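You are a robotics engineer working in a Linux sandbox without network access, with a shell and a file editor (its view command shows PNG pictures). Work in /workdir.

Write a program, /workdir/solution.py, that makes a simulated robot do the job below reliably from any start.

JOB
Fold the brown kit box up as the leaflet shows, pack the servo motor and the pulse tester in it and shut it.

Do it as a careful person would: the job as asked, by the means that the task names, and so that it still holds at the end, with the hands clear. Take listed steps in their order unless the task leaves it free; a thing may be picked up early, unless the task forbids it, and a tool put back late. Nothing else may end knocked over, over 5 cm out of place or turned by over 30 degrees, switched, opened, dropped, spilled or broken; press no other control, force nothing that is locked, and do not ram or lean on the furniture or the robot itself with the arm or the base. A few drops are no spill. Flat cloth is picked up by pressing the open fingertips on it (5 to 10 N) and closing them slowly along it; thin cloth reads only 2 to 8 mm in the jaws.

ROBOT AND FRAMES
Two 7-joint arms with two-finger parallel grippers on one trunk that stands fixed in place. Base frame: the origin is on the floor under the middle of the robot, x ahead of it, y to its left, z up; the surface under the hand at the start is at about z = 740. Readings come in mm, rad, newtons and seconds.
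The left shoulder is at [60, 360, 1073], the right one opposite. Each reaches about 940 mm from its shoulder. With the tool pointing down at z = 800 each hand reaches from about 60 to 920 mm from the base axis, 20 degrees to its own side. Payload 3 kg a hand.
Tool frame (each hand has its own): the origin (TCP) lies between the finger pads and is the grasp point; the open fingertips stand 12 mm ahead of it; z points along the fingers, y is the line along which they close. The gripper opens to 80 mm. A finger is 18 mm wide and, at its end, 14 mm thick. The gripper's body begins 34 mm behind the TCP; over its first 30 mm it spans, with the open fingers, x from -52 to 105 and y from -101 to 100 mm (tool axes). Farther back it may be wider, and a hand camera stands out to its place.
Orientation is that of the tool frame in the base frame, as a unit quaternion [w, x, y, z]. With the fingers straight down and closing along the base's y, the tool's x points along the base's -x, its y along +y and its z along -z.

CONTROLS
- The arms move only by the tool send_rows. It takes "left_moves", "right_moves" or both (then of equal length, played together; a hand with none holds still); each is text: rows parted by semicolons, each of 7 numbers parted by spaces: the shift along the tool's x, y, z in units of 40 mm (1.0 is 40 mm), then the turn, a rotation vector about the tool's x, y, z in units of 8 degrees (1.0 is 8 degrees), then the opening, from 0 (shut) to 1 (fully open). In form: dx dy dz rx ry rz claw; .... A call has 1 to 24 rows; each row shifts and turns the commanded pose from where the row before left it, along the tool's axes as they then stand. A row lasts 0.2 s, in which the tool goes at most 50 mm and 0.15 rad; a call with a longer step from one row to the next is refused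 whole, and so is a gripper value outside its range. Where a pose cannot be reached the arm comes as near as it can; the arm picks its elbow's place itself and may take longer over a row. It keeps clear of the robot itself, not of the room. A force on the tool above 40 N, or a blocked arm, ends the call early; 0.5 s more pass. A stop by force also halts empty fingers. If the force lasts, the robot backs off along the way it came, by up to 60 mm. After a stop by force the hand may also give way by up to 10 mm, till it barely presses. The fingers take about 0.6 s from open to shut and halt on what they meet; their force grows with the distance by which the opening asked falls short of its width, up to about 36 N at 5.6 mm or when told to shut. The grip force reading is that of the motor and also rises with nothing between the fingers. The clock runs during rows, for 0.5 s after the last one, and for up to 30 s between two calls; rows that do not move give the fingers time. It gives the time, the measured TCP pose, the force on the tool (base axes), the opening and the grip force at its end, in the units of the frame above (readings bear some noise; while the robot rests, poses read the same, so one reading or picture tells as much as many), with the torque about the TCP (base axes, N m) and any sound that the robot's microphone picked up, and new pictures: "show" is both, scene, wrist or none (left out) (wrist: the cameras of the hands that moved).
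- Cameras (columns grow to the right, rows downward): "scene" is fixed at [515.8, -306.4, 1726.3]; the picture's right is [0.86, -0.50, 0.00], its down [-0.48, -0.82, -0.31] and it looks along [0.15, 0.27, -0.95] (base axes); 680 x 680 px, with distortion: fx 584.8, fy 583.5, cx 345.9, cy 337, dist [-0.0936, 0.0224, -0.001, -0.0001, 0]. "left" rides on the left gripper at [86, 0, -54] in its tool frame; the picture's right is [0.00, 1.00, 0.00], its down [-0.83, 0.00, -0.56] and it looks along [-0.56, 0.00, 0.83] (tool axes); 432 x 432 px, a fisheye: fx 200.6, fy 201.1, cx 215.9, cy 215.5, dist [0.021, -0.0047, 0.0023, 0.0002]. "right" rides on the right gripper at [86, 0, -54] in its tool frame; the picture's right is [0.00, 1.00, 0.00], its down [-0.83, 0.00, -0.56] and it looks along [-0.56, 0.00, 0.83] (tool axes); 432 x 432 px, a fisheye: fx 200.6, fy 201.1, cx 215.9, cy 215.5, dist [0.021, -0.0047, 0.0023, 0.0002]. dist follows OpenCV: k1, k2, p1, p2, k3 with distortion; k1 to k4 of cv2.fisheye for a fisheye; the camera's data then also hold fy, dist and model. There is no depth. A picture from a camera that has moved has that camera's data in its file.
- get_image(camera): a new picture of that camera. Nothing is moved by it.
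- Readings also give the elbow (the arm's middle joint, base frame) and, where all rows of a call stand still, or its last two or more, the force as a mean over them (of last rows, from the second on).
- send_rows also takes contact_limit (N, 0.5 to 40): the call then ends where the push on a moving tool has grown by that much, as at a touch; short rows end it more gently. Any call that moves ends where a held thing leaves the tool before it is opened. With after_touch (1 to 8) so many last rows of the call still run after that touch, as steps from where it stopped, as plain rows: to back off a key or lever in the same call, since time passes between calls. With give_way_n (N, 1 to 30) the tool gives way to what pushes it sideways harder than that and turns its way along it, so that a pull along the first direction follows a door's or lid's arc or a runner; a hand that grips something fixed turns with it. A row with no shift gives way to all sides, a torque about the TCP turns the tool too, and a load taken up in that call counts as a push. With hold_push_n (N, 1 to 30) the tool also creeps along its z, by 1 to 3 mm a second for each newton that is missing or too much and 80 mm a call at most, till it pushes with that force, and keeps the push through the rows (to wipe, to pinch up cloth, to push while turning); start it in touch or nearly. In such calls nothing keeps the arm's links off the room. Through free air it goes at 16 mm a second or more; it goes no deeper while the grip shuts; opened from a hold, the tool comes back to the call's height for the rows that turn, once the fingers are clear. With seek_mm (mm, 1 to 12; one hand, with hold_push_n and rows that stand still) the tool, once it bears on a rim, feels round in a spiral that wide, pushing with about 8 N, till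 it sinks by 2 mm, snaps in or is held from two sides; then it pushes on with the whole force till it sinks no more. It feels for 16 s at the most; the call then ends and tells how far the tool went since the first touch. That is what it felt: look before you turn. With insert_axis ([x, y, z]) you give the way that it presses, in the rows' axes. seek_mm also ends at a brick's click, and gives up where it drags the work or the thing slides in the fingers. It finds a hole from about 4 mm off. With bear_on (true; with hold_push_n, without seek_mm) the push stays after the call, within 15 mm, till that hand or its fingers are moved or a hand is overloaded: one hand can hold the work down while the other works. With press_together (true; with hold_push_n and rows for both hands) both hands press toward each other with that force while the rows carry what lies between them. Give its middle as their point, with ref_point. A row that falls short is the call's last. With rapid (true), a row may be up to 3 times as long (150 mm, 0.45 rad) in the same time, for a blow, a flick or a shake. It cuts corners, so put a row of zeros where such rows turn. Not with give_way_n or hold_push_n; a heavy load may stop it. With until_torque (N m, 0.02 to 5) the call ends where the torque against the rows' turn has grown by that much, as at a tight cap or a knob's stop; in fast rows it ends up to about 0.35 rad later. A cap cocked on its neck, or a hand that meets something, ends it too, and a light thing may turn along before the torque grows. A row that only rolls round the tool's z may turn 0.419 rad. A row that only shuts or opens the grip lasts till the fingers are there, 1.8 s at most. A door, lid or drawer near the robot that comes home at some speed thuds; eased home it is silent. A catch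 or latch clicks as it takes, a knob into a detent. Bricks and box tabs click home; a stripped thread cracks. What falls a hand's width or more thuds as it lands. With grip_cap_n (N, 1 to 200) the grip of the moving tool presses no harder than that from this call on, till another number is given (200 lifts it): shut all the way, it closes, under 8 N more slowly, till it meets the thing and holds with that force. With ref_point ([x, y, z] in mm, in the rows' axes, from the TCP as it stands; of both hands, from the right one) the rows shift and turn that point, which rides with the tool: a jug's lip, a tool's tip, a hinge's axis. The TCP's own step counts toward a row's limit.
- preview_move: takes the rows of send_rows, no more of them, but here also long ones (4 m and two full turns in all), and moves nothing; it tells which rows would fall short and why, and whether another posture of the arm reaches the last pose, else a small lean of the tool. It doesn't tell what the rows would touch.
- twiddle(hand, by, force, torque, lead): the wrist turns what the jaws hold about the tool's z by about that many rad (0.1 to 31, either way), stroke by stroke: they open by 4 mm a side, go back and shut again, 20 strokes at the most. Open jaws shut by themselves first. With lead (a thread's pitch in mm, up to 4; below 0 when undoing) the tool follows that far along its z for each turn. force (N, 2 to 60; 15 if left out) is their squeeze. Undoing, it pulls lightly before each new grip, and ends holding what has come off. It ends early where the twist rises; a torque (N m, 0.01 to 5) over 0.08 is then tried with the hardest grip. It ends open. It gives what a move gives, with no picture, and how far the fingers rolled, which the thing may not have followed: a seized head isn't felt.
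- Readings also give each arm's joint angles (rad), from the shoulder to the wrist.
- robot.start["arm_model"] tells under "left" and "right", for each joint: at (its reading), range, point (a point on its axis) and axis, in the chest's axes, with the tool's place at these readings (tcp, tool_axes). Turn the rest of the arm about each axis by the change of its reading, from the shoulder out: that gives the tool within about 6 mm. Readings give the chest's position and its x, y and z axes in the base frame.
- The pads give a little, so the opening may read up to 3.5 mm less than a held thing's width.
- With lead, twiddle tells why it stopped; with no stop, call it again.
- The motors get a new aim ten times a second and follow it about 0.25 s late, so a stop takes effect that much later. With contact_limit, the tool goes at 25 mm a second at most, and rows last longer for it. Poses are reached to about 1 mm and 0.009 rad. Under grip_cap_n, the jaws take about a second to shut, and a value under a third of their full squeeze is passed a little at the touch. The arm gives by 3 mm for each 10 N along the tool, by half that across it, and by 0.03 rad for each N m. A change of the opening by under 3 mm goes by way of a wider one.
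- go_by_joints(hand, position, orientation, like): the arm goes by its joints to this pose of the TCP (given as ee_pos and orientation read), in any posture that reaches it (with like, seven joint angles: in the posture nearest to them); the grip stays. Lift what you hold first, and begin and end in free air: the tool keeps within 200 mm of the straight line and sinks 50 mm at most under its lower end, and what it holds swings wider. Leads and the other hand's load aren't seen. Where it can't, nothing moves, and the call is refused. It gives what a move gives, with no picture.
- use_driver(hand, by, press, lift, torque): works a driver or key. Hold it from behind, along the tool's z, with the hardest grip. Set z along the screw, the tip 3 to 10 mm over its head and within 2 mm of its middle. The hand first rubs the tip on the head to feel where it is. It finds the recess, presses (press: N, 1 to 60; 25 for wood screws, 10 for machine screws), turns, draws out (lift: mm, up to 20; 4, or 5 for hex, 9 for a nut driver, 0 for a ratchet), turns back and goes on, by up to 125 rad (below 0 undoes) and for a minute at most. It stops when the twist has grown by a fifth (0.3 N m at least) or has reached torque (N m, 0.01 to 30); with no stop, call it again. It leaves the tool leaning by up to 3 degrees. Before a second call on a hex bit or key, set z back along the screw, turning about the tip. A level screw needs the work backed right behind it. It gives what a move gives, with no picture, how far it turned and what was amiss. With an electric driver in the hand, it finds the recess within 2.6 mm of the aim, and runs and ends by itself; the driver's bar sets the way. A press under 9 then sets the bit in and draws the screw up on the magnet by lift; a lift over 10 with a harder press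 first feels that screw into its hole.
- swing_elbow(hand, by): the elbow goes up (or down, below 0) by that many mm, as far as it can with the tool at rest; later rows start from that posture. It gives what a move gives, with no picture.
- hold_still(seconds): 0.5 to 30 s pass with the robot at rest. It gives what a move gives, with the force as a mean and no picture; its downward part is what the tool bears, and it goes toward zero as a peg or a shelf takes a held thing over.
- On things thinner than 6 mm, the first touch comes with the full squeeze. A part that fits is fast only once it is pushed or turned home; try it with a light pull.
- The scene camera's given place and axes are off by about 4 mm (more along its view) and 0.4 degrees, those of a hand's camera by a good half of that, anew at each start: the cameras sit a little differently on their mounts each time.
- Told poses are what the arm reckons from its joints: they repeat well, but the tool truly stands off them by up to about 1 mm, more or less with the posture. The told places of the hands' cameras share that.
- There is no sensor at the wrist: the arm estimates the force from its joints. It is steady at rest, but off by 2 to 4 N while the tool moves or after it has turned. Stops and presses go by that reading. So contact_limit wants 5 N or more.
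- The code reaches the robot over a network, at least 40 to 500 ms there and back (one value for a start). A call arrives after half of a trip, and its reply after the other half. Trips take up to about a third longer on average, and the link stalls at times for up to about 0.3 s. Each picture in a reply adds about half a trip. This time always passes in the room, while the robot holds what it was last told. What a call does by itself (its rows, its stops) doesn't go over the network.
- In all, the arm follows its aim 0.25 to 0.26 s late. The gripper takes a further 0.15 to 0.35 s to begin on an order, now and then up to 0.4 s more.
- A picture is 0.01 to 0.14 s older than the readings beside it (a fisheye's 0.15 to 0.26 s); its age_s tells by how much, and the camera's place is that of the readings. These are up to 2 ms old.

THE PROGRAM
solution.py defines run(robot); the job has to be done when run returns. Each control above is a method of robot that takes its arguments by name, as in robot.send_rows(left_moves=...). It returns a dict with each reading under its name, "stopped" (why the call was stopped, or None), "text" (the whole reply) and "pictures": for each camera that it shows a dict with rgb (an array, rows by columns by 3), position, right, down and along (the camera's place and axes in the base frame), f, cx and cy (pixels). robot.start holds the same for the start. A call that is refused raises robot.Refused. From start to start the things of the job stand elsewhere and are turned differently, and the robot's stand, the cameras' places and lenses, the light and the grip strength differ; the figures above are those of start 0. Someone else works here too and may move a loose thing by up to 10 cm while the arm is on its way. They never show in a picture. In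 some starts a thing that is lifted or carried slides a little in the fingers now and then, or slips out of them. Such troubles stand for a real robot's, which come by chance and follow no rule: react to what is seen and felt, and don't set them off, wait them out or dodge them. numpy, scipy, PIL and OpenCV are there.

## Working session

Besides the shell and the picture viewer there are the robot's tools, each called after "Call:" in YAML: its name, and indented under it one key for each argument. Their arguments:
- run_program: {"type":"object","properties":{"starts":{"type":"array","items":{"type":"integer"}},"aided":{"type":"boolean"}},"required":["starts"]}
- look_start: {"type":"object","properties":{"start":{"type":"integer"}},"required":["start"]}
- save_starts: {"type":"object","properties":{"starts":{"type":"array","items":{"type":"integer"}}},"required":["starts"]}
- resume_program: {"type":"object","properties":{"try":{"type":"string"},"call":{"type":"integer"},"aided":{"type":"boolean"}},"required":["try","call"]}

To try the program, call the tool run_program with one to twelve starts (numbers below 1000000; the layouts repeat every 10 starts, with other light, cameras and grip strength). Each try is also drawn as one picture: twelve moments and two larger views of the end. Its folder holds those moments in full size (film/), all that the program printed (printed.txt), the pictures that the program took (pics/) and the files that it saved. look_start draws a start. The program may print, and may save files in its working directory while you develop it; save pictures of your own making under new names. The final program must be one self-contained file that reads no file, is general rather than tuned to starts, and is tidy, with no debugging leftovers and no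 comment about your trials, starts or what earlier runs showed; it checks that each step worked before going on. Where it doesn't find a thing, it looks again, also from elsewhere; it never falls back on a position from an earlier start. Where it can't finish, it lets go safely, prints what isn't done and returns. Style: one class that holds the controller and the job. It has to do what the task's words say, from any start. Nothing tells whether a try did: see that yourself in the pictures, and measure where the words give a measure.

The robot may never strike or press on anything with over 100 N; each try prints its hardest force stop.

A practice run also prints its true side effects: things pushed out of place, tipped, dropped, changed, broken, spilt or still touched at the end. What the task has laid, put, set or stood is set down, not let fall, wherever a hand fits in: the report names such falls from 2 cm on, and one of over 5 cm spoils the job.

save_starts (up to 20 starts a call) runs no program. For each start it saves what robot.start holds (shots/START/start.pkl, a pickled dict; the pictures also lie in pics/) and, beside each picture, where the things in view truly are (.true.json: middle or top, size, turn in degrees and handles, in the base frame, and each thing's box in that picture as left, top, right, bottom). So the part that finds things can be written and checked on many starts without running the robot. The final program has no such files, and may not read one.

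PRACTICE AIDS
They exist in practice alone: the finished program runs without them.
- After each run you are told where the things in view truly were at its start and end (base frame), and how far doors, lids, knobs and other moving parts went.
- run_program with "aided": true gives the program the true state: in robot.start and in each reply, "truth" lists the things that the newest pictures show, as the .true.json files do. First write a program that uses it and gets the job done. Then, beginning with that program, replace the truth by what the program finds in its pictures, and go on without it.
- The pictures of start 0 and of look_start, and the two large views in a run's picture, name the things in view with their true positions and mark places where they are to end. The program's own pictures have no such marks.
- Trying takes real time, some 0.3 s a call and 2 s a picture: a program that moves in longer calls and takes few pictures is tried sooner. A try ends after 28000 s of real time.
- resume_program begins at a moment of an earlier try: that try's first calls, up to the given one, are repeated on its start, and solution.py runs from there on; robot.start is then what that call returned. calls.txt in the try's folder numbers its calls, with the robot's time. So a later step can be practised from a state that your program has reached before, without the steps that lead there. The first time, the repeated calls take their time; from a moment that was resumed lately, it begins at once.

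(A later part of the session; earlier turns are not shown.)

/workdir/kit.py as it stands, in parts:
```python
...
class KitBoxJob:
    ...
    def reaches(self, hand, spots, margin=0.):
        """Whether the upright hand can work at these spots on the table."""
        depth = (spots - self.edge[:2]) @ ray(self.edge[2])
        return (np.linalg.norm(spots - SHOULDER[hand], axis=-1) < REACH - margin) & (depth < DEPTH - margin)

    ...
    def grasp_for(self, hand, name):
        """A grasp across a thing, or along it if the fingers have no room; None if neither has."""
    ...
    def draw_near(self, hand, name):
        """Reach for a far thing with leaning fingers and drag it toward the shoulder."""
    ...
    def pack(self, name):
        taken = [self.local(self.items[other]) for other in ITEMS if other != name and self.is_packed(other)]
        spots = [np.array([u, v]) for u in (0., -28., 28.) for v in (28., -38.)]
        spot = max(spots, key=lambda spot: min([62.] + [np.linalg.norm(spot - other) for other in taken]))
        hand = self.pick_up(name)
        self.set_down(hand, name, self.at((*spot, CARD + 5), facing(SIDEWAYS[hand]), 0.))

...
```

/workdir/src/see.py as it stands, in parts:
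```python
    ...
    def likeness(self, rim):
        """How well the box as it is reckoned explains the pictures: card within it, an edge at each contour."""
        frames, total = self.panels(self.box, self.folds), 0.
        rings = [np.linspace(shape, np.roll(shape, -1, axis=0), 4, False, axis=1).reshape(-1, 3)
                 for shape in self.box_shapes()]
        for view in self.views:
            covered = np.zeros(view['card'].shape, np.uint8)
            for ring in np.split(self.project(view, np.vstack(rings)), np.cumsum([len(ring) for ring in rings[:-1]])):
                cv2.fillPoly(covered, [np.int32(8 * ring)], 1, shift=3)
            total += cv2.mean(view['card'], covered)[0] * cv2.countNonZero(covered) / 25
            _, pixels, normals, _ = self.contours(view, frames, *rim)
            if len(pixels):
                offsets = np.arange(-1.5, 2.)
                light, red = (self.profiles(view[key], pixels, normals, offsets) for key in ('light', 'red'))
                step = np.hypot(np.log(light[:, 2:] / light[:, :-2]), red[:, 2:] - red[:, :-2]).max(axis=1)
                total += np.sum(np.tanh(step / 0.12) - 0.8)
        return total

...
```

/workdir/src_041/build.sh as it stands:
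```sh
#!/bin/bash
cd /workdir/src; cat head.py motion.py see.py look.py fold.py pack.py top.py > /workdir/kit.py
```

```bash
cd /workdir; cat src/fold.py; cat dev.py drop.py
```

```text
    # ---- Sliding the box ----

    def by_edge(self, inset, y):
        """The place square to the table's edge whose middle lies that far in from it."""
        x0, y0, yaw = self.edge
        return np.append(self.point((inset, y - y0, 0.), self.edge)[:2], yaw)

    def lid_place(self):
        """Where the lid is folded: no farther to the right than lets the left hand reach the lid's root."""
        across = self.edge[0] + 50. - SHOULDER['left'][0]
        return self.by_edge(33., SHOULDER['left'][1] + 160. - np.sqrt((REACH - 10) ** 2 - across ** 2))

    def tray_place(self):
        """Where the walls are folded, midway between the arms; the near side overhangs."""
        return self.by_edge(41., self.lid_place()[1] - 85.)

    def stands_at(self, place, inset=3., along=12., yaw=1.5):
        u, v = self.local(self.box, place)
        return abs(u) < inset and abs(v) < along and abs(self.box[2] - place[2]) < yaw

    def glide(self, start, goal):
        """Places from start to goal, easing in and out."""
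        count = int((np.linalg.norm(goal[:2] - start[:2]) + 6 * abs(goal[2] - start[2])) / 12) + 2
        return [start + (goal - start) * t for t in (1 - np.cos(np.linspace(0, np.pi, count + 1)[1:])) / 2]

    def slide_blank(self, goal):
        """Clamp the flat blank end to end between the shut fingers and slide it."""
        start = self.box.copy()
        while np.linalg.norm(self.point((-12., FRONT_END + 17, 0.), start)[:2] - SHOULDER['left']) > REACH:
            start[:2] += 2 * ray(start[2] + 90)
            if start[1] > SHOULDER['left'][1]:
                raise RuntimeError('the blank is out of reach')
        heights = dict.fromkeys(HANDS, 0.)

        def jaw(hand, place, gap, up=0.):
            v = FRONT_END + 9 + gap if hand == 'left' else FLAP_END - 9 - gap
            return self.at((-8., v, heights[hand] + up), facing(SIDEWAYS[hand]), 0., place=place)

        for up in (70., 25., 8.):
            self.move(up / 3 + 2, left=[jaw('left', start, 8., up)], right=[jaw('right', self.box, 8., up)])
        for hand, place in (('left', start), ('right', self.box)):
            if self.go(hand, jaw(hand, place, 8., -4.), step=1.5, contact_limit=7.):
                heights[hand] = self.reply[hand + '_ee_pos'][2] - TABLE - TIP
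            if heights[hand] > 2:
                raise RuntimeError('the %s fingers came down on something' % hand)
            self.go(hand, jaw(hand, place, 8., 0.8))
        slack = self.force('left') - self.force('right')
        for gap in (-1.5, -2.3, -3.1):
            self.move(4., **{hand: [jaw(hand, start, gap, 0.8)] for hand in HANDS})
            if (self.force('left') - self.force('right') - slack)[:2] @ ray(start[2] + 90) > 9:
                break
        self.move(**{hand: [jaw(hand, place, gap, 0.8) for place in self.glide(start, goal)] for hand in HANDS})
        self.move(5., **{hand: [jaw(hand, goal, 8., 1.)] for hand in HANDS})
        self.box = goal

    def drag_tray(self, goal):
        """Pinch the finished front wall and drag the box by it."""
        self.approach(left=self.at((0., 83., 30.), facing(0), 40.))
        if not 5 < self.grip('left', 0., grip_cap_n=200.) < 15:
            raise RuntimeError('the front wall is not between the fingers')
        self.go('left', *[self.at((0., 83., 30.), facing(0), 0., place=place) for place in self.glide(self.box, goal)])
        self.grip('left', 40.)
        self.box = goal

    def push_onto_table(self, goal):
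        """Push the shut box by its near wall till none of it overhangs."""
        def fingers(place, gap):
            return self.at((-92. - gap, 0., 18.), facing(0), place=place)

        self.park('left')
        self.approach(right=fingers(self.box, 10.))
        self.go('right', fingers(self.box, 0.), *[fingers(place, 0.) for place in self.glide(self.box, goal)],
                fingers(goal, 12.), step=8.)
        self.box = goal

    # ---- Folding ----

    def scoop(self, crease, outward, length, angle, tilt, depth=12., push=2., lean=0.):
        """The right hand's outer pad under the free edge of a panel that stands at that angle."""
        def plane(a):
            cos, sin = ray(a)
            return cos * outward + sin * Z, cos * Z - sin * outward

        along, inward = plane(angle)
        edge = np.asarray(crease) + length * along - 1.5 * inward
        along, inward = plane(max(angle, 90 - tilt))
        axes = turn(np.cross(Z, outward), tilt) @ turn(X, lean) @ facing(90)
        return self.at(edge - depth * along + push * inward, axes, part=(0., -40. * outward[0], TIP))

    def fold_far(self, crease, length, held, v, fold, lean):
        """Fold a panel that lies on the table: rock the card over the table's edge to get under it."""
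        pivot = np.array([-self.local(self.point((0., held[1], 0.)), self.edge)[0], 0., 0.])

        def rocked(spot, rock):
            return pivot + turn(Y, -rock) @ (np.asarray(spot) - pivot)

        def holder(rock, depth):
            return self.sunk('left', self.at(rocked((*held, 3.), rock), turn(Y, -rock) @ facing(-90)), depth)

        def finger(rock, angle, depth, push=2., tilt=18.):
            return self.scoop(rocked((crease, v, 1.5), rock), X, length, angle, tilt, depth, push, lean)

        rock = 9.
        room = rocked((crease + length, v, 1.5), rock)[2] - 8.3 - 9 * ray(lean)[1]
        deepest = room / ray(18)[0]
        ready = finger(rock, rock, deepest, -12.)
        self.approach(left=self.shifted(holder(0., 0.), up=6), right=self.shifted(ready, up=10))
        self.move(5., left=[holder(0., 0.)] + [holder(a, 4.) for a in np.linspace(0., rock, 4)], right=[ready])
        self.go('right', finger(rock, rock, deepest, 3.), step=5.)
        shares = span(0., 1., 0.21)
        self.move(left=[holder(rock * (1 - t), 4 + 4 * t) for t in shares],
                  right=[finger(rock * (1 - t), rock + (38 - rock) * t, deepest + (12 - deepest) * t, 4.)
                         for t in shares])
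        self.bear('left', 24.)
        self.crease(lambda angle, tilt: finger(0., angle, 12. if angle < 60 else 10., tilt=tilt), 38., 18., *fold)

    def fold_near(self, crease, length, v, fold, lean):
        """Fold a panel that overhangs the table's edge."""
        def finger(angle, tilt, push=2.):
            return self.scoop((-crease, v, 1.5), -X, length, angle, tilt, 14. if angle < 60 else 12., push, lean)

        self.approach(right=self.shifted(finger(0., 25., -8.), u=-8))
        self.crease(finger, 0., 25., *fold)

    def crease(self, finger, start, tilt, most, last_tilt):
        """Sweep a panel over, hold it there, and let it come back on the finger."""
        def path(angles):
            return [finger(a, np.interp(a, [120., most], [tilt, last_tilt])) for a in angles]

        self.go('right', *path([start, *span(start, most, 9.)] + [most] * 10), *path(span(most, 0.46 * most, 9.)))

    def fold_side(self, side):
        if side == 'far':
            self.fold_far(81.5, 48., (-28., 58.), -58., (160., 25.), 0.)
        else:
            self.press('left', self.at((5., 97., 3.), facing(-180)), 22.)
            self.fold_near(81.5, 48., -62., (156., 25.), 0.)

    def fold_wing(self, side):
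        if side == 'far':
            self.fold_far(77., 39.5, (-23., -153.), -258., (175., 6.), 15.)
        else:
            self.press('left', self.at((12., -160., 3.), facing(-90), 40.), 22.)
            self.fold_near(77., 39.5, -262., (175., 6.), 15.)

    def fold_ears(self, end):
        """Swing each ear in with one finger, then pinch it against its side wall."""
        if end == 'back':
            hand, forward, gap = 'right', -Y, 12.
            self.press('left', self.at((5., 97., 3.), facing(-180)), 22.)
        else:
            hand, forward, gap = 'left', Y, 15.
            self.press('right', self.at((0., -58., 3.), facing(90)), 22.)
        for ear, inward in (('far %s ear' % end, -X), ('near %s ear' % end, X)):
            if self.folds[ear] > EAR_FOLDED:
                continue

            def finger(out, across, swing, opening, up=0.):
                cos, sin = ray(swing)
                along, ahead = cos * forward + sin * inward, cos * inward - sin * forward
                cos, sin = ray(np.interp(swing, [8., 50.], [4., 18.]))
                x_axis, z_axis = -cos * ahead - sin * Z, sin * ahead - cos * Z
                y_axis = np.cross(z_axis, x_axis)
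                spot = (83. + out) * forward + (across - 83.5) * inward + (13. + up) * Z
                part = (-9., np.sign(y_axis @ along) * (opening / 2 + 7), TIP)
                return self.at(spot, np.column_stack([x_axis, y_axis, z_axis]), opening, part)

            arc = [finger(*44 * ray(a - 2), max(a, 8.), 50.) for a in np.linspace(0., 90., 12)]
            pinch, loose = finger(-29., gap + 7.5, 90., gap), finger(-29., 36., 90., 44.)
            self.approach(**{hand: finger(44., -22., 8., 50.)})
            self.go(hand, *arc, finger(-29., 36., 90., 42.), pinch, pinch, pinch, step=12.)
            self.go(hand, loose, loose, finger(0., 42., 90., 50., 4.), finger(10., 42., 90., 50., 60.), step=20.)
            self.go(hand, self.over(self.aim[hand], HOVER))

    def lift_end(self, hand, edge, angle, u, lean, depth, push=2.):
        """A leaning hand's far finger under the free edge (v, height) of a panel at one end."""
        sign = 1. if hand == 'left' else -1.
        cos, sin = ray(max(angle, 90 - lean))
        v, height = np.asarray(edge) - depth * np.array([sign * cos, sin]) + push * np.array([-sign * sin, cos])
        return self.at((u, v, height), turn(X, -sign * lean) @ facing(SIDEWAYS[hand]), part=(-9., sign * 47., TIP))

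    def raise_front(self):
        """Swing the front wall up by its overhanging corner and tip its top over the ears."""
        def finger(angle, push=2.):
            crease, length = ((86.5, 1.5), 101.5) if angle <= 100 else ((84., 50.), 52.)
            slope = angle if angle <= 100 else angle + (180 - angle) / 8
            edge = crease + length * ray(slope) + 1.5 * ray(slope - 90)
            return self.lift_end('left', edge, slope, -58., 25., 15., push)

        self.press('right', self.at((0., -58., 3.), facing(90)), 22.)
        self.approach(left=self.shifted(finger(0., -10.), v=9))
        self.go('left', finger(0., -6.), *map(finger, [0., *span(0., 100., 8.), *span(100., 170., 9.)]))
        self.go('left', *map(finger, [*span(170., 100., 9.), *span(100., 50., 9.)]), finger(50., -20.))

    def lock_front(self):
        """Roll the inner wall down over the ears and press on the wall's top till the tabs click."""
        def fingers(angle):
            """The inner finger holds the inner wall at that angle while the outer one backs the front wall."""
            lean = np.interp(angle, [215., 262.], [20., 0.])
            crease = np.array([np.interp(angle, [100., 190.], ends) for ends in ([83., 79.5], [55., 49.5])])
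            length = np.interp(angle, [100., 159., 160., 220.], [32., 40., 26., 30.])
            v, height = crease + length * ray(angle) + ray(angle - 90)
            opening = 41. if angle < 212 else (90.5 - v) / ray(lean)[0]
            pad = -opening / 2 - (14. if angle < 160 else 0.)
            return self.at((40., v, height), turn(X, -lean) @ facing(0), opening, (0., pad, TIP))

        def astride(height):
            return self.at((40., 83., height), facing(0), 0.)

        start = 100. if self.folds['wall top'] + self.folds['inner wall'] < 60 else 165.
        locked = self.clicks + 2
        self.press('right', self.at((0., -62., 3.), facing(90)), 22.)
        self.approach(left=self.shifted(fingers(start), v=60, up=-6))
        self.go('left', fingers(start), *map(fingers, span(start, 180., 8.)), step=15.)
        for angle in (187., 194., 201., 208., 218., 230., 243., 255., 266.):
            self.ease('left', fingers(angle))
        self.grip('left', 0., grip_cap_n=200.)
        self.grip('left', 0., grip_cap_n=5.)
        self.go('left', astride(10.), self.sunk('left', astride(7.), 4.), step=2.5)
        for newtons, cap in [(20., 8.), (24., 4.)] + [(28., 2.), (28., 10.), (28., 5.), (28., 3.)] * TRIES:
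            if self.clicks >= locked:
                break
            self.bear('left', newtons)
            self.grip('left', 0., grip_cap_n=cap)
        self.go('left', astride(9.), step=5.)
        self.grip('left', 30., grip_cap_n=200.)

    @staticmethod
    def on_lid(wall, slope, length, out=1.5):
        """(v, height) of a spot on the lid's outside; wall and slope are angles from flat."""
        spot = (86.5, 1.5) + 48 * ray(wall) + length * ray(slope) + out * ray(slope - 90)
        return spot * (-1., 1.)

    def hold_front(self, newtons):
        """Press on the front wall's top, leaning away from the lid's path."""
        self.press('left', self.at((0., 83., 51.5), turn(X, -35) @ facing(-90), 50., (9., 0., TIP)), newtons)

    def raise_back(self):
        """Swing the lid over till the back wall stands upright; both spring half way back."""
        def by_edge(slope, push=2.5):
            wall = np.interp(slope, [0., 15., 60., 135.], [0., 8., 33., 88.])
            lean = np.interp(slope, [5., 30., 80., 135.], [25., 42., 42., 25.])
            depth = np.interp(slope, [0., 30.], [14., 18.])
            return self.lift_end('right', self.on_lid(wall, slope, 202.5), slope, -53., lean, depth, push)

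        def fingertips(v, height, lean):
            return self.at((0., v, max(height, 11.)), turn(X, lean) @ facing(90), 40., (-9., 0., TIP))

        def from_behind(slope):
            wall = np.interp(slope, [0., 60., 135.], [0., 38., 88.])
            length = np.interp(slope, [0., 20., 50., 135.], [167., 156., 140., 146.])
            lean = np.interp(slope, [0., 40., 80., 135.], [25., 42., 42., 25.])
            return fingertips(*self.on_lid(wall, slope, length), lean)

        self.hold_front(15.)
        if self.folds['flap'] < 20:
            finger, start = by_edge, self.shifted(by_edge(0., -10.), v=-6)
        else:
            finger, start = from_behind, fingertips(-336., 11., 25.)
        self.approach(right=start)
        self.go('right', finger(0.), step=10.)
        self.folds.update(LID_UP)
        self.go('right', *map(finger, span(0., 135., 4.5)))
        self.go('right', *map(finger, span(135., 42., 5.)), self.shifted(finger(42.), v=-50))

    def lay_lid_down(self):
        """Lay the lid back on the table, which backs it while its wings are creased."""
        def finger(slope, gap=0.):
            wall = np.interp(slope, [8., 54.], [0., 37.])
            return self.at((0., *self.on_lid(wall, slope, 180., -1.5 - gap)), facing(90), 40., (9., 0., TIP))

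        slope = self.slope()
        self.hold_front(15.)
        self.approach(right=finger(slope, 30.))
        self.go('right', *map(finger, [*span(slope, 0., 4.)] + [0.] * 10), *map(finger, span(0., 25., 6.)))
        self.folds.update(LID_DOWN)

    def fold_flap(self):
        def finger(angle, push=2.):
            edge = ((297.5, 1.5) + 39.5 * ray(angle) + 1.5 * ray(angle - 90)) * (-1., 1.)
            return self.lift_end('right', edge, angle, -53., 25., 12., push)

        self.press('left', self.at((12., -160., 3.), facing(-90), 40.), 22.)
        self.approach(right=self.shifted(finger(0., -10.), v=-6))
        sweep = map(finger, [0., *span(0., 100., 9.), *span(100., 45., 9.)])
        self.go('right', finger(0., -6.), *sweep, finger(45., -20.))

    def shut_lid(self):
        """The right hand cradles back wall and lid and lowers them; the left tucks the flap in."""
        def behind(slope):
            wall = np.interp(slope, [54., 100.], [37., 68.])
            return self.at((0., *self.on_lid(wall, slope, 148.)), turn(X, 35) @ facing(0), part=(0., 101., -34.))

        def fingertip(slope):
            wall, lean = np.interp(slope, [100., 135.], [68., 88.]), np.interp(slope, [100., 135.], [35., 45.])
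            return self.at((0., *self.on_lid(wall, slope, 82.)), turn(X, lean) @ facing(0), part=(0., 54., TIP))

        def cradle(ajar):
            """The rear finger holds the back wall upright and the front one the lid that far open."""
            offset = 1.5 - ray(ajar + 90) @ (-2., -16.5)
            lean = ajar + np.degrees(np.arcsin(offset / 80))
            return self.at((0., -88.5, 33.), turn(X, lean) @ facing(0), part=(0., -40., TIP))

        def tucker(v, height):
            return self.at((0., v, height), turn(X, -30) @ facing(-90), 50., (-9., 0., TIP))

        def on_flap(ajar, fold):
            return tucker(*(-86.5, 49.5) + 163 * ray(ajar) + 25 * ray(ajar - fold) + 1.5 * ray(ajar - fold + 90))

        self.hold_front(10.)
        start = self.shifted(behind(54.), v=-35)
        above = self.shifted(start, v=-40, up=90)
        self.go('right', self.over(above, OVER_LID), above, start)
        self.go('right', *map(behind, span(48., 100., 6.)), *map(fingertip, span(97., 135., 5.5)), cradle(41.))
        self.go('left', self.shifted(self.aim['left'], up=20), self.shifted(self.aim['left'], v=70, up=30), step=20.)
        self.go('right', *map(cradle, span(41., 22., 4.)))
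        self.go('left', self.shifted(on_flap(22., 35.), v=40, up=10), on_flap(22., 35.),
                *[on_flap(22., fold) for fold in span(35., 98., 9.5)], step=20.)
        self.move(left=[on_flap(18., 101.), on_flap(14., 104.), tucker(75., 64.), tucker(76., 64.)],
                  right=[cradle(ajar) for ajar in (18., 14., 12., 10.)])
        self.go('left', tucker(90., 66.), tucker(130., 100.), step=15.)
        self.go('right', *map(cradle, (7., 4., 1., -1., -2., -2.)))
        self.go('right', self.shifted(cradle(-2.), v=-8, up=8), self.shifted(cradle(-2.), v=-40, up=70),
                self.shifted(cradle(-2.), v=-220, up=120), step=20.)

import sys, pickle, glob, time, traceback
from kit import *
np.set_printoptions(precision=1,suppress=True,linewidth=220)
SHORT={n:''.join(w[0] for w in n.split()) for n in HINGES}; SHORT.update({'flap':'flap','lid':'lid','far wing':'fwing','near wing':'nwing'})
def myname(n):
    n=n.replace('brown kit box','').strip() or 'box'
    return n.replace('left','far').replace('right','near').replace('lid flap','flap').replace('lid wing','wing')
class Spy:
    def __init__(s,robot,n=0):
        s.r=robot; s.start=robot.start; s.Refused=robot.Refused; s.n=n; s.T={}; s.fresh=set(); s.note(robot.start)
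    def note(s,rep):
        s.fresh=set()
        for t in rep.get('truth',[]) or []: s.T[myname(t['name'])]=t; s.fresh.add(myname(t['name']))
    def __getattr__(s,name):
        def call(**k):
            s.n+=1
            rep=getattr(s.r,name)(**k); s.note(rep)
            if name=='get_image': return rep
            fr=[f.name for f in traceback.extract_stack()[:-1] if f.filename.endswith('kit.py') and f.name not in('send','move','go','run','work','achieve','attempt','fold','fold_tray','fold_lid','raise_lid','gets_through','fold_box','pack_box','shut_box','stow_box','action')]
            o=f"  [{s.n} t={rep['time_s']:.0f}] {'>'.join(fr[-2:])}"
            for h in HANDS:
                if h+'_moves' in k or k.get('hand')==h: o+=f" {h[0]}{np.array(rep[h+'_ee_pos'])} F{np.array(rep[h+'_wrist_force'])} o{rep[h+'_opening']:.0f}"
            if name=='hold_still': o+=f" F{np.array(rep['left_wrist_force'])}"
            if 'grip_cap_n' in k: o+=' cap%.0f'%k['grip_cap_n']
            extra=[l for l in rep['text'].split('\n') if l and not l.startswith(('Held','time_s','left_','right_','chest','left joints','right joints','truth','stops so far'))]
            print(o,' | '.join(extra)[:300])
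            return rep
        return call
class Dev(KitBoxJob):
    use_truth=True; skip=0; stop_after=999; scene=()
    def __init__(s,robot,n=0):
        super().__init__(Spy(robot,n)); s.aided='truth' in robot.start; s.top=0; s.depth=0
    def state(s): return {k:pickle.loads(pickle.dumps(getattr(s,k))) for k in('aim','clicks','mounts','mount_weight','edge','box','folds','items','sizes','clutter')}
    def true_box(s):
        b=s.robot.T['box']; return np.array(b['centre'][:2]+[b['yaw']%360-180])
    def true_folds(s): return {n:s.robot.T[n]['now'] if n in s.robot.T else 0. for n in HINGES}
    def snap(s,*hands):
        super().snap(*hands); s.seen=set(s.robot.fresh); s.shot=s.robot.n
    def dump(s,kind,before,**k):
        pickle.dump(dict(kind=kind,state=before,pictures={HANDS[v['mount'].start//6]:v['lens'] for v in s.views},T=s.robot.T,seen=s.seen,**k),open('%s_%04d_%s.pkl'%(kind,s.shot,k.get('name','x')[:1]),'wb'))
    def read_box(s,changed):
        before=s.state(); t0=time.process_time(); ok=True
        if s.aided and s.use_truth:
            for cam in('scene','left','right'):
                if (set(changed)|{'box'})-s.seen: s.robot.get_image(camera=cam); s.seen|=s.robot.fresh
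        s.dump('box',before,changed=changed)
        if s.aided and s.use_truth:
            s.folds=s.true_folds(); s.box=s.true_box()
            share=s.fit_box((),(5.,3.,3.)); d=s.box-s.true_box()
            s.folds=s.true_folds()
            if np.abs(d*(1,1,2.5)).max()>3.5: s.box=s.true_box()
            print('LOOK share %.2f'%share,'err',d,'missing',set(changed)-s.seen)
        else: ok=super().read_box(changed)
        print('BOX',s.box,' '.join('%s=%.0f'%(SHORT[n],a) for n,a in s.folds.items() if abs(a)>1.5),'cpu %.1f'%(time.process_time()-t0))
        if s.aided and not s.use_truth:
            T=s.true_folds(); print('ERR',s.box-s.true_box(),' '.join('%s:%+.0f%s'%(SHORT[n],a-T[n],'' if n in s.seen else '?') for n,a in s.folds.items() if abs(a-T[n])>3.5),'' if ok else 'NOT SEEN')
        return ok
    def see_item(s,name):
        s.dump('item',s.state(),name=name)
        ok=super().see_item(name); o=f'ITEM {name} {ok} {s.items.get(name)} {"EDGE" if ok and s.sizes[name][2]>30 else ""}'
        if s.aided and name in s.seen:
            t=s.robot.T[name]; tr=np.array(t['centre'][:2]+[t['yaw']],float); o+=f' truth {tr} tilt {t["tilt"]}'
            if s.use_truth and len(s.views)==1 and(not ok or np.linalg.norm(s.items[name][:2]-tr[:2])>4 or abs((s.items[name][2]-tr[2]+90)%180-90)>12):
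                s.items[name]=tr; ok=True; o+=' OVERRIDE'
        print(o); return ok
    def gets_through(s,task,action):
        def act():
            try: action()
            except (RuntimeError,s.robot.Refused): raise
            except Exception: print('BUG'); traceback.print_exc(file=sys.stdout); raise
        return super().gets_through(task,act)
    def find_blank(s):
        if s.skip: return
        super().find_blank(); print('EDGE',s.edge,'BOX',s.box,s.true_box() if s.aided else '')
    def find_items(s,*names):
        if s.depth==0 and s.top<s.skip: return
        super().find_items(*names)
    def achieve(s,task,done,action,check):
        if s.depth==0:
            s.top+=1
            if s.top<s.skip: return
            if s.top>s.stop_after: raise SystemExit
            pickle.dump((s.robot.n,s.state()),open('top_%02d.pkl'%s.top,'wb'))
            print(f'=== step {s.top} at call {s.robot.n}: {task}')
        else: print('==',task)
        s.depth+=1
        try: super().achieve(task,done,action,check)
        finally: s.depth-=1
def play(robot,resume=None,cls=Dev,**k):
    sys.stdout=open('log.txt','w',buffering=1); n=0
    if resume: n,state=pickle.load(open(glob.glob('/workdir/runs/%s*/top_%02d.pkl'%resume)[0],'rb'))
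    j=cls(robot,n); j.__dict__.update(k)
    if resume: j.__dict__.update(state); j.skip=k.get('skip',resume[1])
    try: j.run()
    except SystemExit: pass
    except Exception: traceback.print_exc(file=sys.stdout); j.let_go()
    sys.stdout=sys.__stdout__
"""Practice only: let things go at awkward places, to try the recovery."""
import dev
from dev import *
SPOTS={ # layout: {item: [(u,v,yaw,height), ...]}
 0:{'s':[(52,58,30,12)],'p':[(0,95,0,66)]},
 1:{'s':[(10,83,0,66)],'p':[(52,-30,0,12)]},
 2:{'s':[(81,20,0,66)],'p':[(30,62,60,66)]},
 3:{'s':[(20,112,0,66)],'p':[(0,25,20,66)]},
 4:{'s':[(45,68,0,66)],'p':[(81,40,0,66)]},
 5:{'s':[(0,20,20,66)],'p':[(20,75,0,66)]},
 6:{'s':[(20,74,45,66)],'p':[(40,88,80,66)]},
 7:{'s':[(100,30,0,66)],'p':[(40,50,-40,66)]},
 8:{'s':[(72,70,0,66)],'p':[(95,0,0,66)]},
 9:{'s':[(-50,55,0,12)],'p':[(60,80,45,66)]},
}
BOXES=np.array([(680,-113),(742,-58),(663,-180),(671,14),(750,-248),(709,-165),(738,-176),(712,0),(666,-11),(713,-223)])
class Drop(Dev):
    todo=None
    def find_blank(s):
        super().find_blank()
        if s.todo is None:
            k=np.linalg.norm(BOXES-s.box[:2],axis=1).argmin(); s.todo={n:list(v) for n,v in SPOTS[k].items()}
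    def pack(s,name):
        if not s.todo[name[0]]: return super().pack(name)
        u,v,yaw,h=s.todo[name[0]][0]
        hand=s.pick_up(name)
        goal=s.at((u,v,h),facing(SIDEWAYS[hand]+yaw),0.)
        s.go(hand,s.over(s.aim[hand],72.),s.over(goal,72.),goal,goal,step=32.)
        s.todo[name[0]].pop(0); print('DROP',name,(u,v,yaw,h))
        s.release(hand)
        raise RuntimeError('dropped on purpose')
```

```bash
cd /workdir; cat ti4.py; cat ti6.py; cat lg2.sh st.sh; diff src_041/pack.py src/pack.py | head -150
```

```text
from off import *
import collections
files=[f for g in sys.argv[1:] for f in sorted(glob.glob(g+'/item_*.pkl'))]
cnt=collections.Counter(); errs=collections.defaultdict(list)
for f in files:
    try: j,d=load(f)
    except Exception as e: print(f,e); continue
    n=d['name']
    if n not in d['T']: continue
    ok=j.see_item(n); t=titem(d,n)
    if n not in d['seen']:
        cnt[n,'unseen',ok]+=1
        if ok: print('unseen but found',f[5:],j.items[n],t)
        continue
    if n[0]=='s': t[:2]+=-5*ray(t[2]+90)*0
    e=j.items[n]-t if ok else np.zeros(3); e[2]=(e[2]+90)%180-90
    bad=not ok or np.linalg.norm(e[:2])>(10 if len(j.views)>1 else 7) or abs(e[2])>15
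    cnt[n,len(j.views),'ok' if not bad else 'miss' if not ok else 'off']+=1
    if ok: errs[n,len(j.views)].append(np.abs(e))
    edge=ok and j.sizes[n][2]>30; tilt=d['T'][n]['tilt']
    if bad or edge!=(45<tilt<135): print(f[5:],len(j.views),ok,e.round(1),t,tilt,'EDGE'*edge)
for k in sorted(cnt,key=str): print(k,cnt[k])
for k in errs: print(k,np.median(errs[k],axis=0).round(1),np.percentile(errs[k],90,axis=0).round(1))
from off import *
tiles=[]
for f in sys.argv[2:]:
    j,d=load(f)
    for view in j.views:
        im=view['lens']['rgb'][:,:,::-1].copy()[:360]
        cv2.putText(im,f[f.index('start')+5:][:2]+f[-11:-4],(3,16),0,0.55,(0,255,255),1); tiles.append(im)
sheet(tiles,int(sys.argv[1]))
#!/bin/bash
# only troubles, big errors, clicks
for d in /workdir/runs/$1_start${2:-*}; do echo "##### $d"; awk '
/^=== step/ {step=$3; next}
/^ERR/ { l=$0; gsub(/[\[\]]/," ",l); n=split(l,a," "); big=(a[2]>2.4||a[2]<-2.4||a[3]>2.4||a[3]<-2.4||a[4]>1.2||a[4]<-1.2); for(i=5;i<=n;i++){ if(a[i]!~/\?$/ && a[i]!~/^(wt|iw|ffe|nfe|fbe|nbe)/ && a[i]!~/:[-+][0-5]$/) big=1}; if(big) print "s" step, $0; next}
/While trying.*stopped in/ {next}
/lock_front.*held thing/ {next}
/While trying|DROP|BUG|^Not done|stopped|heard|reach|Stopped|Traceback|Error|  File|^The box|^ITEM.*False/ {print "s" step, $0}' $d/log.txt | sed -E 's/\(the readings are.*//; s/; the commanded pose.*//; s/the force on the tool passed its limit/FORCE/' | grep -av 'changed by as much' | cut -c1-${3:-190}; done
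#!/bin/bash
# st.sh RUN START STEP [filter-out]
sed -n "/step $3 /,/step $(($3+1)) /p" /workdir/runs/$1_start$2/log.txt | sed -E 's/\(the readings are.*//; s/; the commanded pose.*//; s/the force on the tool passed its limit/FORCE/; s/stopped in row/row/; s/the force on the tool changed by as much.*/TOUCH/; s/ hand\)/)/' | grep -av "hover\|snap\|survey\|${4:-zzzz}" | cut -c1-150
11a12,14
>     def room_around(self, name):
>         return self.room(self.paint(self.walls() + self.item_shapes(but=name)) | self.clutter)
> 
13,15c16,17
<         """Yaw and opening for a grasp across a thing, or along it if the fingers have no room."""
<         walls = [shape for shape in self.box_shapes() if shape[:, 2].max() > TABLE + 8]
<         room = self.room(self.paint(walls + self.item_shapes(but=name)) | self.clutter)
---
>         """A grasp across a thing, or along it if the fingers have no room; None if neither has."""
>         room, easiest, grasps = self.room_around(name), 0.8 * SIDEWAYS[hand], []
17,35c19,41
<         easiest, grasps = 0.8 * SIDEWAYS[hand], []
<         for quarter, opening in ((0., 66.), (90., 80.)):
<             angle = easiest + (yaw + quarter - easiest + 90) % 180 - 90
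<             fingers = (x, y) + np.outer((-1, 1), ray(angle + 90)) * (opening / 2 + 7)
<             grasps.append((min(self.lookup(room, fingers).min(), 13.), angle, opening))
<         return max(grasps, key=lambda grasp: grasp[0])[1:]
< 
<     def look_closely(self, hand, name):
<         """Look at a thing from just over it; True if it still lies where it was last seen."""
<         before = self.items[name]
<         self.park(HANDS[hand == 'left'])
<         axes = facing(self.grasp_for(hand, name)[0])
<         viewpoint = self.at((0., 0., 105.), axes, part=(-35., 0., TIP), place=(*before[:2], 0.))
<         self.fly(**{hand: self.nearer(hand, viewpoint)})
<         self.snap(hand)
<         if not self.see_item(name):
<             self.find_items(name)
<             return False
<         return np.linalg.norm(self.items[name][:2] - before[:2]) < 25
---
>         for offset, quarter in itertools.product((0., -6., 6.), (0, 1)):
>             place = x, y, easiest + (yaw + 90 * quarter - easiest + 90) % 180 - 90
>             opening = min(self.extent(name)[1 - quarter] + 24, 80.)
>             fingers = [(offset + u, side * (opening / 2 + v), 0.) for u in (-9, 9) for v in (0, 9, 18) for side in (-1, 1)]
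>             clearance = min(self.lookup(room, self.point(fingers, place)).min(), 8.) - abs(offset) / 4
>             grasps.append((clearance, self.at((offset, 0., 8.), facing(0), opening, place=place)))
>         clearance, grasp = max(grasps, key=lambda pair: pair[0])
>         return grasp if clearance > 2 else None
> 
>     def locate(self, name):
>         """Measure a thing from straight above, where no wall hides it; gives the hand that did."""
>         for _ in range(TRIES):
>             hand, before = self.hand_for(name), self.items[name][:2]
>             self.park(HANDS[hand == 'left'])
>             axes = facing(SIDEWAYS[hand] * 5 / 3)
>             viewpoint = self.at((0., 0., HOVER), axes, part=(LENS, 0., TIP), place=(*before, 0.))
>             self.fly(**{hand: self.nearer(hand, viewpoint)})
>             self.snap(hand)
>             if not self.see_item(name):
>                 self.find_items(name)
>             elif np.linalg.norm(self.items[name][:2] - before) < 25:
>                 return hand
>         raise RuntimeError('the %s cannot be made out' % name)
54c60
<         corners = self.block(name)[:, :2]
---
>         corners = self.item_shape(name)[:, :2]
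70a77,89
>     def coax_out(self, hand, name):
>         """Lay the shut fingers on a thing that leaves them no room, and draw it into the open."""
>         spot, room = self.items[name][:2], self.room_around(name)
>         ways = [np.outer((12., 24., 36.), ray(angle)) for angle in range(0, 360, 30)]
>         way = max(ways, key=lambda way: self.lookup(room, spot + way).sum())
>         above, onto = (self.at((*spot, height), facing(SIDEWAYS[hand]), 0., place=np.zeros(3)) for height in (75., 9.))
>         self.go(hand, self.over(above, HOVER), above)
>         if self.go(hand, onto, step=4., contact_limit=5.):
>             self.bear(hand, 6.)
>             position, axes, _ = self.aim[hand]
>             self.go(hand, (position + np.append(way[-1], 0.), axes, 0.), step=6.)
>             self.items[name][:2] += way[-1]
> 
72c91
<         """Take hold of a thing, drawing it nearer first if need be; gives the hand that has it."""
---
>         """Take hold of a thing, first moving it to where that can be done; gives the hand that has it."""
74,76c93,94
<             hand = self.hand_for(name)
<             if not self.look_closely(hand, name):
<                 continue
---
>             hand = self.locate(name)
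>             grasp = self.grasp_for(hand, name)
79,84c97,102
<                 continue
<             yaw, opening = self.grasp_for(hand, name)
<             grasp = self.at((0., 0., 8.), facing(yaw), opening, place=(*self.items[name][:2], 0.))
<             self.go(hand, self.over(grasp, 105.))
<             self.take_hold(hand, name, grasp, 20.)
<             return hand
---
>             elif grasp is None:
>                 self.coax_out(hand, name)
>             else:
>                 self.go(hand, self.over(grasp, HOVER))
>                 self.take_hold(hand, name, grasp, 20.)
>                 return hand
87c105
<     def set_down(self, hand, goal):
---
>     def set_down(self, hand, name, goal):
89,91c107
<         start = self.aim[hand]
<         walls = [shape for shape in self.box_shapes() if shape[:, 2].max() > TABLE + 20]
<         room = self.room(self.paint(walls))
---
>         start, room, path = self.aim[hand], self.room(self.paint(self.walls())), []
93d108
<         path = []
101a117
>         self.items[name][:2] = goal[0][:2]
117c133
<         outline = self.paint([self.block(name)]) > 0
---
>         outline = self.paint([self.item_shape(name)]) > 0
133c149
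<         self.set_down(hand, (np.append(self.free_spot(hand, name, goal), position[2] - 1), axes, 0.))
---
>         self.set_down(hand, name, (np.append(self.free_spot(hand, name, goal), position[2] - 1), axes, 0.))
137c153
<         u, v = np.transpose([self.local(corner) for corner in self.block(name)])
---
>         u, v = np.transpose([self.local(corner) for corner in self.item_shape(name)])
145c161
<         self.set_down(hand, self.at((*spot, CARD + 5), facing(SIDEWAYS[hand]), 0.))
---
>         self.set_down(hand, name, self.at((*spot, CARD + 5), facing(SIDEWAYS[hand]), 0.))
149,150c165
<         if not self.see_item(name):
<             self.find_items(name)
---
>         self.locate(name)
```

```bash
cd /workdir; python - <<'E'
import re
p='src/pack.py'; s=open(p).read()
s=s.replace("""            fingers = [(offset + u, side * (opening / 2 + v), 0.) for u in (-9, 9) for v in (0, 9, 18) for side in (-1, 1)]
""","""            fingers = [(offset + u, side * (opening / 2 + v), 0.)
                       for u, v, side in itertools.product((-9, 9), (0, 9, 18), (-1, 1))]
""")
s=s.replace("""            grasp = self.grasp_for(hand, name)
            if not self.reaches(hand, self.items[name][:2]):
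                self.draw_near(hand, name)
            elif grasp is None:
""","""            grasp = self.grasp_for(hand, name)
            if not self.reaches(hand, self.items[name][:2]):
                self.draw_near(hand, name)
            elif grasp is None:
""")
open(p,'w').write(s)
p='src/see.py'; s=open(p).read()
s=s.replace("""                step = np.hypot(np.log(light[:, 2:] / light[:, :-2]), red[:, 2:] - red[:, :-2]).max(axis=1)
""","""                shade = np.log(np.maximum(light, 0.01))
                step = np.hypot(shade[:, 2:] - shade[:, :-2], red[:, 2:] - red[:, :-2]).max(axis=1)
""")
open(p,'w').write(s)
E
src/build.sh; awk 'length>120' kit.py; time python ti4.py 'runs/042*' 2>&1 | tail -70
```

```text
042_start46/item_0313_s.pkl 1 False [0. 0. 0.] [622.  26.   1.] 90 
042_start46/item_0316_s.pkl 2 True [0.7 2.9 2. ] [622.  26.   1.] 90 
042_start46/item_0324_s.pkl 2 True [ 1.5  1.7 -1. ] [622.  26.   1.] 90 
042_start47/item_0261_s.pkl 2 True [ 4.2 -8.  27. ] [683. -15. 102.] 90 
042_start47/item_0263_s.pkl 2 True [-0.9  7.7  3. ] [683. -15. 102.] 90 
042_start47/item_0271_s.pkl 2 False [0. 0. 0.] [683. -15. 102.] 90 
042_start47/item_0279_s.pkl 2 False [0. 0. 0.] [683. -15. 102.] 90 
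042_start47/item_0287_s.pkl 2 False [0. 0. 0.] [683. -15. 102.] 90 
042_start47/item_0295_s.pkl 2 False [0. 0. 0.] [683. -15. 102.] 90 
042_start47/item_0303_s.pkl 2 True [-1.7  6.6  4. ] [683. -15. 102.] 90 
042_start47/item_0311_s.pkl 2 True [-1.3  7.2  4. ] [683. -15. 102.] 90 
042_start47/item_0315_s.pkl 2 True [ 4.1 -8.3 25. ] [683. -15. 102.] 90 
042_start47/item_0317_s.pkl 2 True [-0.7  7.   3. ] [683. -15. 102.] 90 
042_start47/item_0325_s.pkl 2 True [-1.   8.4 -3. ] [683. -15. 102.] 90 
042_start47/item_0333_s.pkl 2 False [0. 0. 0.] [683. -15. 102.] 90 
042_start47/item_0341_s.pkl 2 True [-1.8  7.1  4. ] [683. -15. 102.] 90 
042_start47/item_0349_s.pkl 2 True [-1.4  7.1 -2. ] [683. -15. 102.] 90 
042_start47/item_0357_s.pkl 2 True [-1.4  7.2  4. ] [683. -15. 102.] 90 
042_start47/item_0365_s.pkl 2 True [-1.1  7.   4. ] [683. -15. 102.] 90 
042_start47/item_0369_s.pkl 2 True [ 4.4 -8.8 27. ] [683. -15. 102.] 90 
042_start47/item_0371_s.pkl 2 True [-1.1  8.3 -1. ] [683. -15. 102.] 90 
042_start47/item_0379_s.pkl 2 True [-3.3  6.1 79. ] [683. -15. 102.] 90 
042_start47/item_0387_s.pkl 2 False [0. 0. 0.] [683. -15. 102.] 90 
042_start47/item_0395_s.pkl 2 True [-1.2  7.5  1. ] [683. -15. 102.] 90 
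042_start47/item_0400_s.pkl 1 True [ 4.4 -6.5  3. ] [683. -15. 102.] 90 
042_start47/item_0403_s.pkl 2 False [0. 0. 0.] [683. -15. 102.] 90 
042_start47/item_0411_s.pkl 2 True [-1.5  6.8  4. ] [683. -15. 102.] 90 
042_start47/item_0419_s.pkl 2 True [-1.3  7.4  3. ] [683. -15. 102.] 90 
042_start47/item_0423_s.pkl 2 True [ 4.1 -9.  23. ] [683. -15. 102.] 90 
042_start47/item_0425_s.pkl 2 True [-1.5  7.   4. ] [683. -15. 102.] 90 
042_start47/item_0433_s.pkl 2 True [-1.1  7.4  3. ] [683. -15. 102.] 90 
042_start47/item_0441_s.pkl 2 True [-1.   7.2 -3. ] [683. -15. 102.] 90 
042_start47/item_0449_s.pkl 2 True [-3.1  5.6 79. ] [683. -15. 102.] 90 
042_start47/item_0457_s.pkl 2 True [-1.6  7.   4. ] [683. -15. 102.] 90 
042_start47/item_0465_s.pkl 2 True [-1.5  7.5  3. ] [683. -15. 102.] 90 
042_start47/item_0473_s.pkl 2 True [-1.8  7.4 -3. ] [683. -15. 102.] 90 
042_start47/item_0477_s.pkl 2 True [ 4.3 -9.6 23. ] [683. -15. 102.] 90 
042_start47/item_0479_s.pkl 2 False [0. 0. 0.] [683. -15. 102.] 90 
042_start47/item_0487_s.pkl 2 False [0. 0. 0.] [683. -15. 102.] 90 
042_start47/item_0495_s.pkl 2 True [ 2.   7.2 51. ] [683. -15. 102.] 90 
042_start47/item_0503_s.pkl 2 True [-1.6  6.5  4. ] [683. -15. 102.] 90 
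042_start47/item_0511_s.pkl 2 True [-4.   5.2 81. ] [683. -15. 102.] 90 
042_start47/item_0519_s.pkl 2 True [-2.2  7.2  4. ] [683. -15. 102.] 90 
042_start47/item_0524_s.pkl 1 True [ 4.4 -6.5  4. ] [683. -15. 102.] 90 
042_start47/item_0527_s.pkl 2 True [-1.5  8.1 -2. ] [683. -15. 102.] 90 
042_start47/item_0532_s.pkl 2 True [ 3.8 -8.1 27. ] [683. -15. 102.] 90 
042_start47/item_0534_s.pkl 2 True [-1.1  6.6  4. ] [683. -15. 102.] 90 
042_start48/item_0237_p.pkl 2 False [0. 0. 0.] [811. 198. -78.] 0 
042_start48/item_0255_p.pkl 1 True [-15.7  -3.7   0. ] [688. -34. -75.] 90 
042_start48/item_0274_p.pkl 1 True [-16.1  -3.6  -1. ] [688. -34. -75.] 90 
042_start48/item_0304_p.pkl 1 True [-17.4  -2.4  -3. ] [689. -34. -76.] 90 
042_start48/item_0308_p.pkl 1 True [14.4  2.9 -3. ] [689. -34. -76.] 90 
042_start48/item_0334_p.pkl 1 True [-16.5  -3.4   0. ] [689. -34. -76.] 90 
042_start48/item_0338_p.pkl 1 True [14.1  3.3 -1. ] [689. -34. -76.] 90 
('pulse tester', 1, 'miss') 30
('pulse tester', 1, 'off') 6
('pulse tester', 1, 'ok') 23
('pulse tester', 2, 'miss') 3
('pulse tester', 2, 'off') 34
('pulse tester', 2, 'ok') 66
('servo motor', 1, 'miss') 2
('servo motor', 1, 'off') 5
('servo motor', 1, 'ok') 56
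('servo motor', 2, 'miss') 19
('servo motor', 2, 'off') 13
('servo motor', 2, 'ok') 139
('pulse tester', 2) [2.5 0.9 1. ] [25.1 26.3  7.1]
('servo motor', 2) [1.5 2.3 4. ] [ 4.9  7.4 12.9]
('servo motor', 1) [5.2 0.6 7. ] [ 6.2  3.5 11. ]
('pulse tester', 1) [1.8 1.5 1. ] [15.8  3.5  1.2]
real	1m49.571s
user	1m49.674s
sys	0m2.025s
```

```bash
cd /workdir; python - <<'E'
p='drop.py'; s=open(p).read()
s=s.replace("0:{'s':[(52,58,30,12)],'p':[(0,95,0,66)]}","0:{'s':[(50,55,30,66)],'p':[(0,95,0,66)]}")
s=s.replace("1:{'s':[(10,83,0,66)],'p':[(52,-30,0,12)]}","1:{'s':[(10,83,0,66)],'p':[(56,-30,90,66)]}")
s=s.replace("9:{'s':[(-50,55,0,12)],'p':[(60,80,45,66)]}","9:{'s':[(-40,60,0,66)],'p':[(60,80,45,66)]}")
open(p,'w').write(s)
E
cat solution.py
```

```text
import sys; sys.path.insert(0,'/workdir')
import dev, drop
def run(robot): dev.play(robot,cls=drop.Drop,use_truth=False)
```

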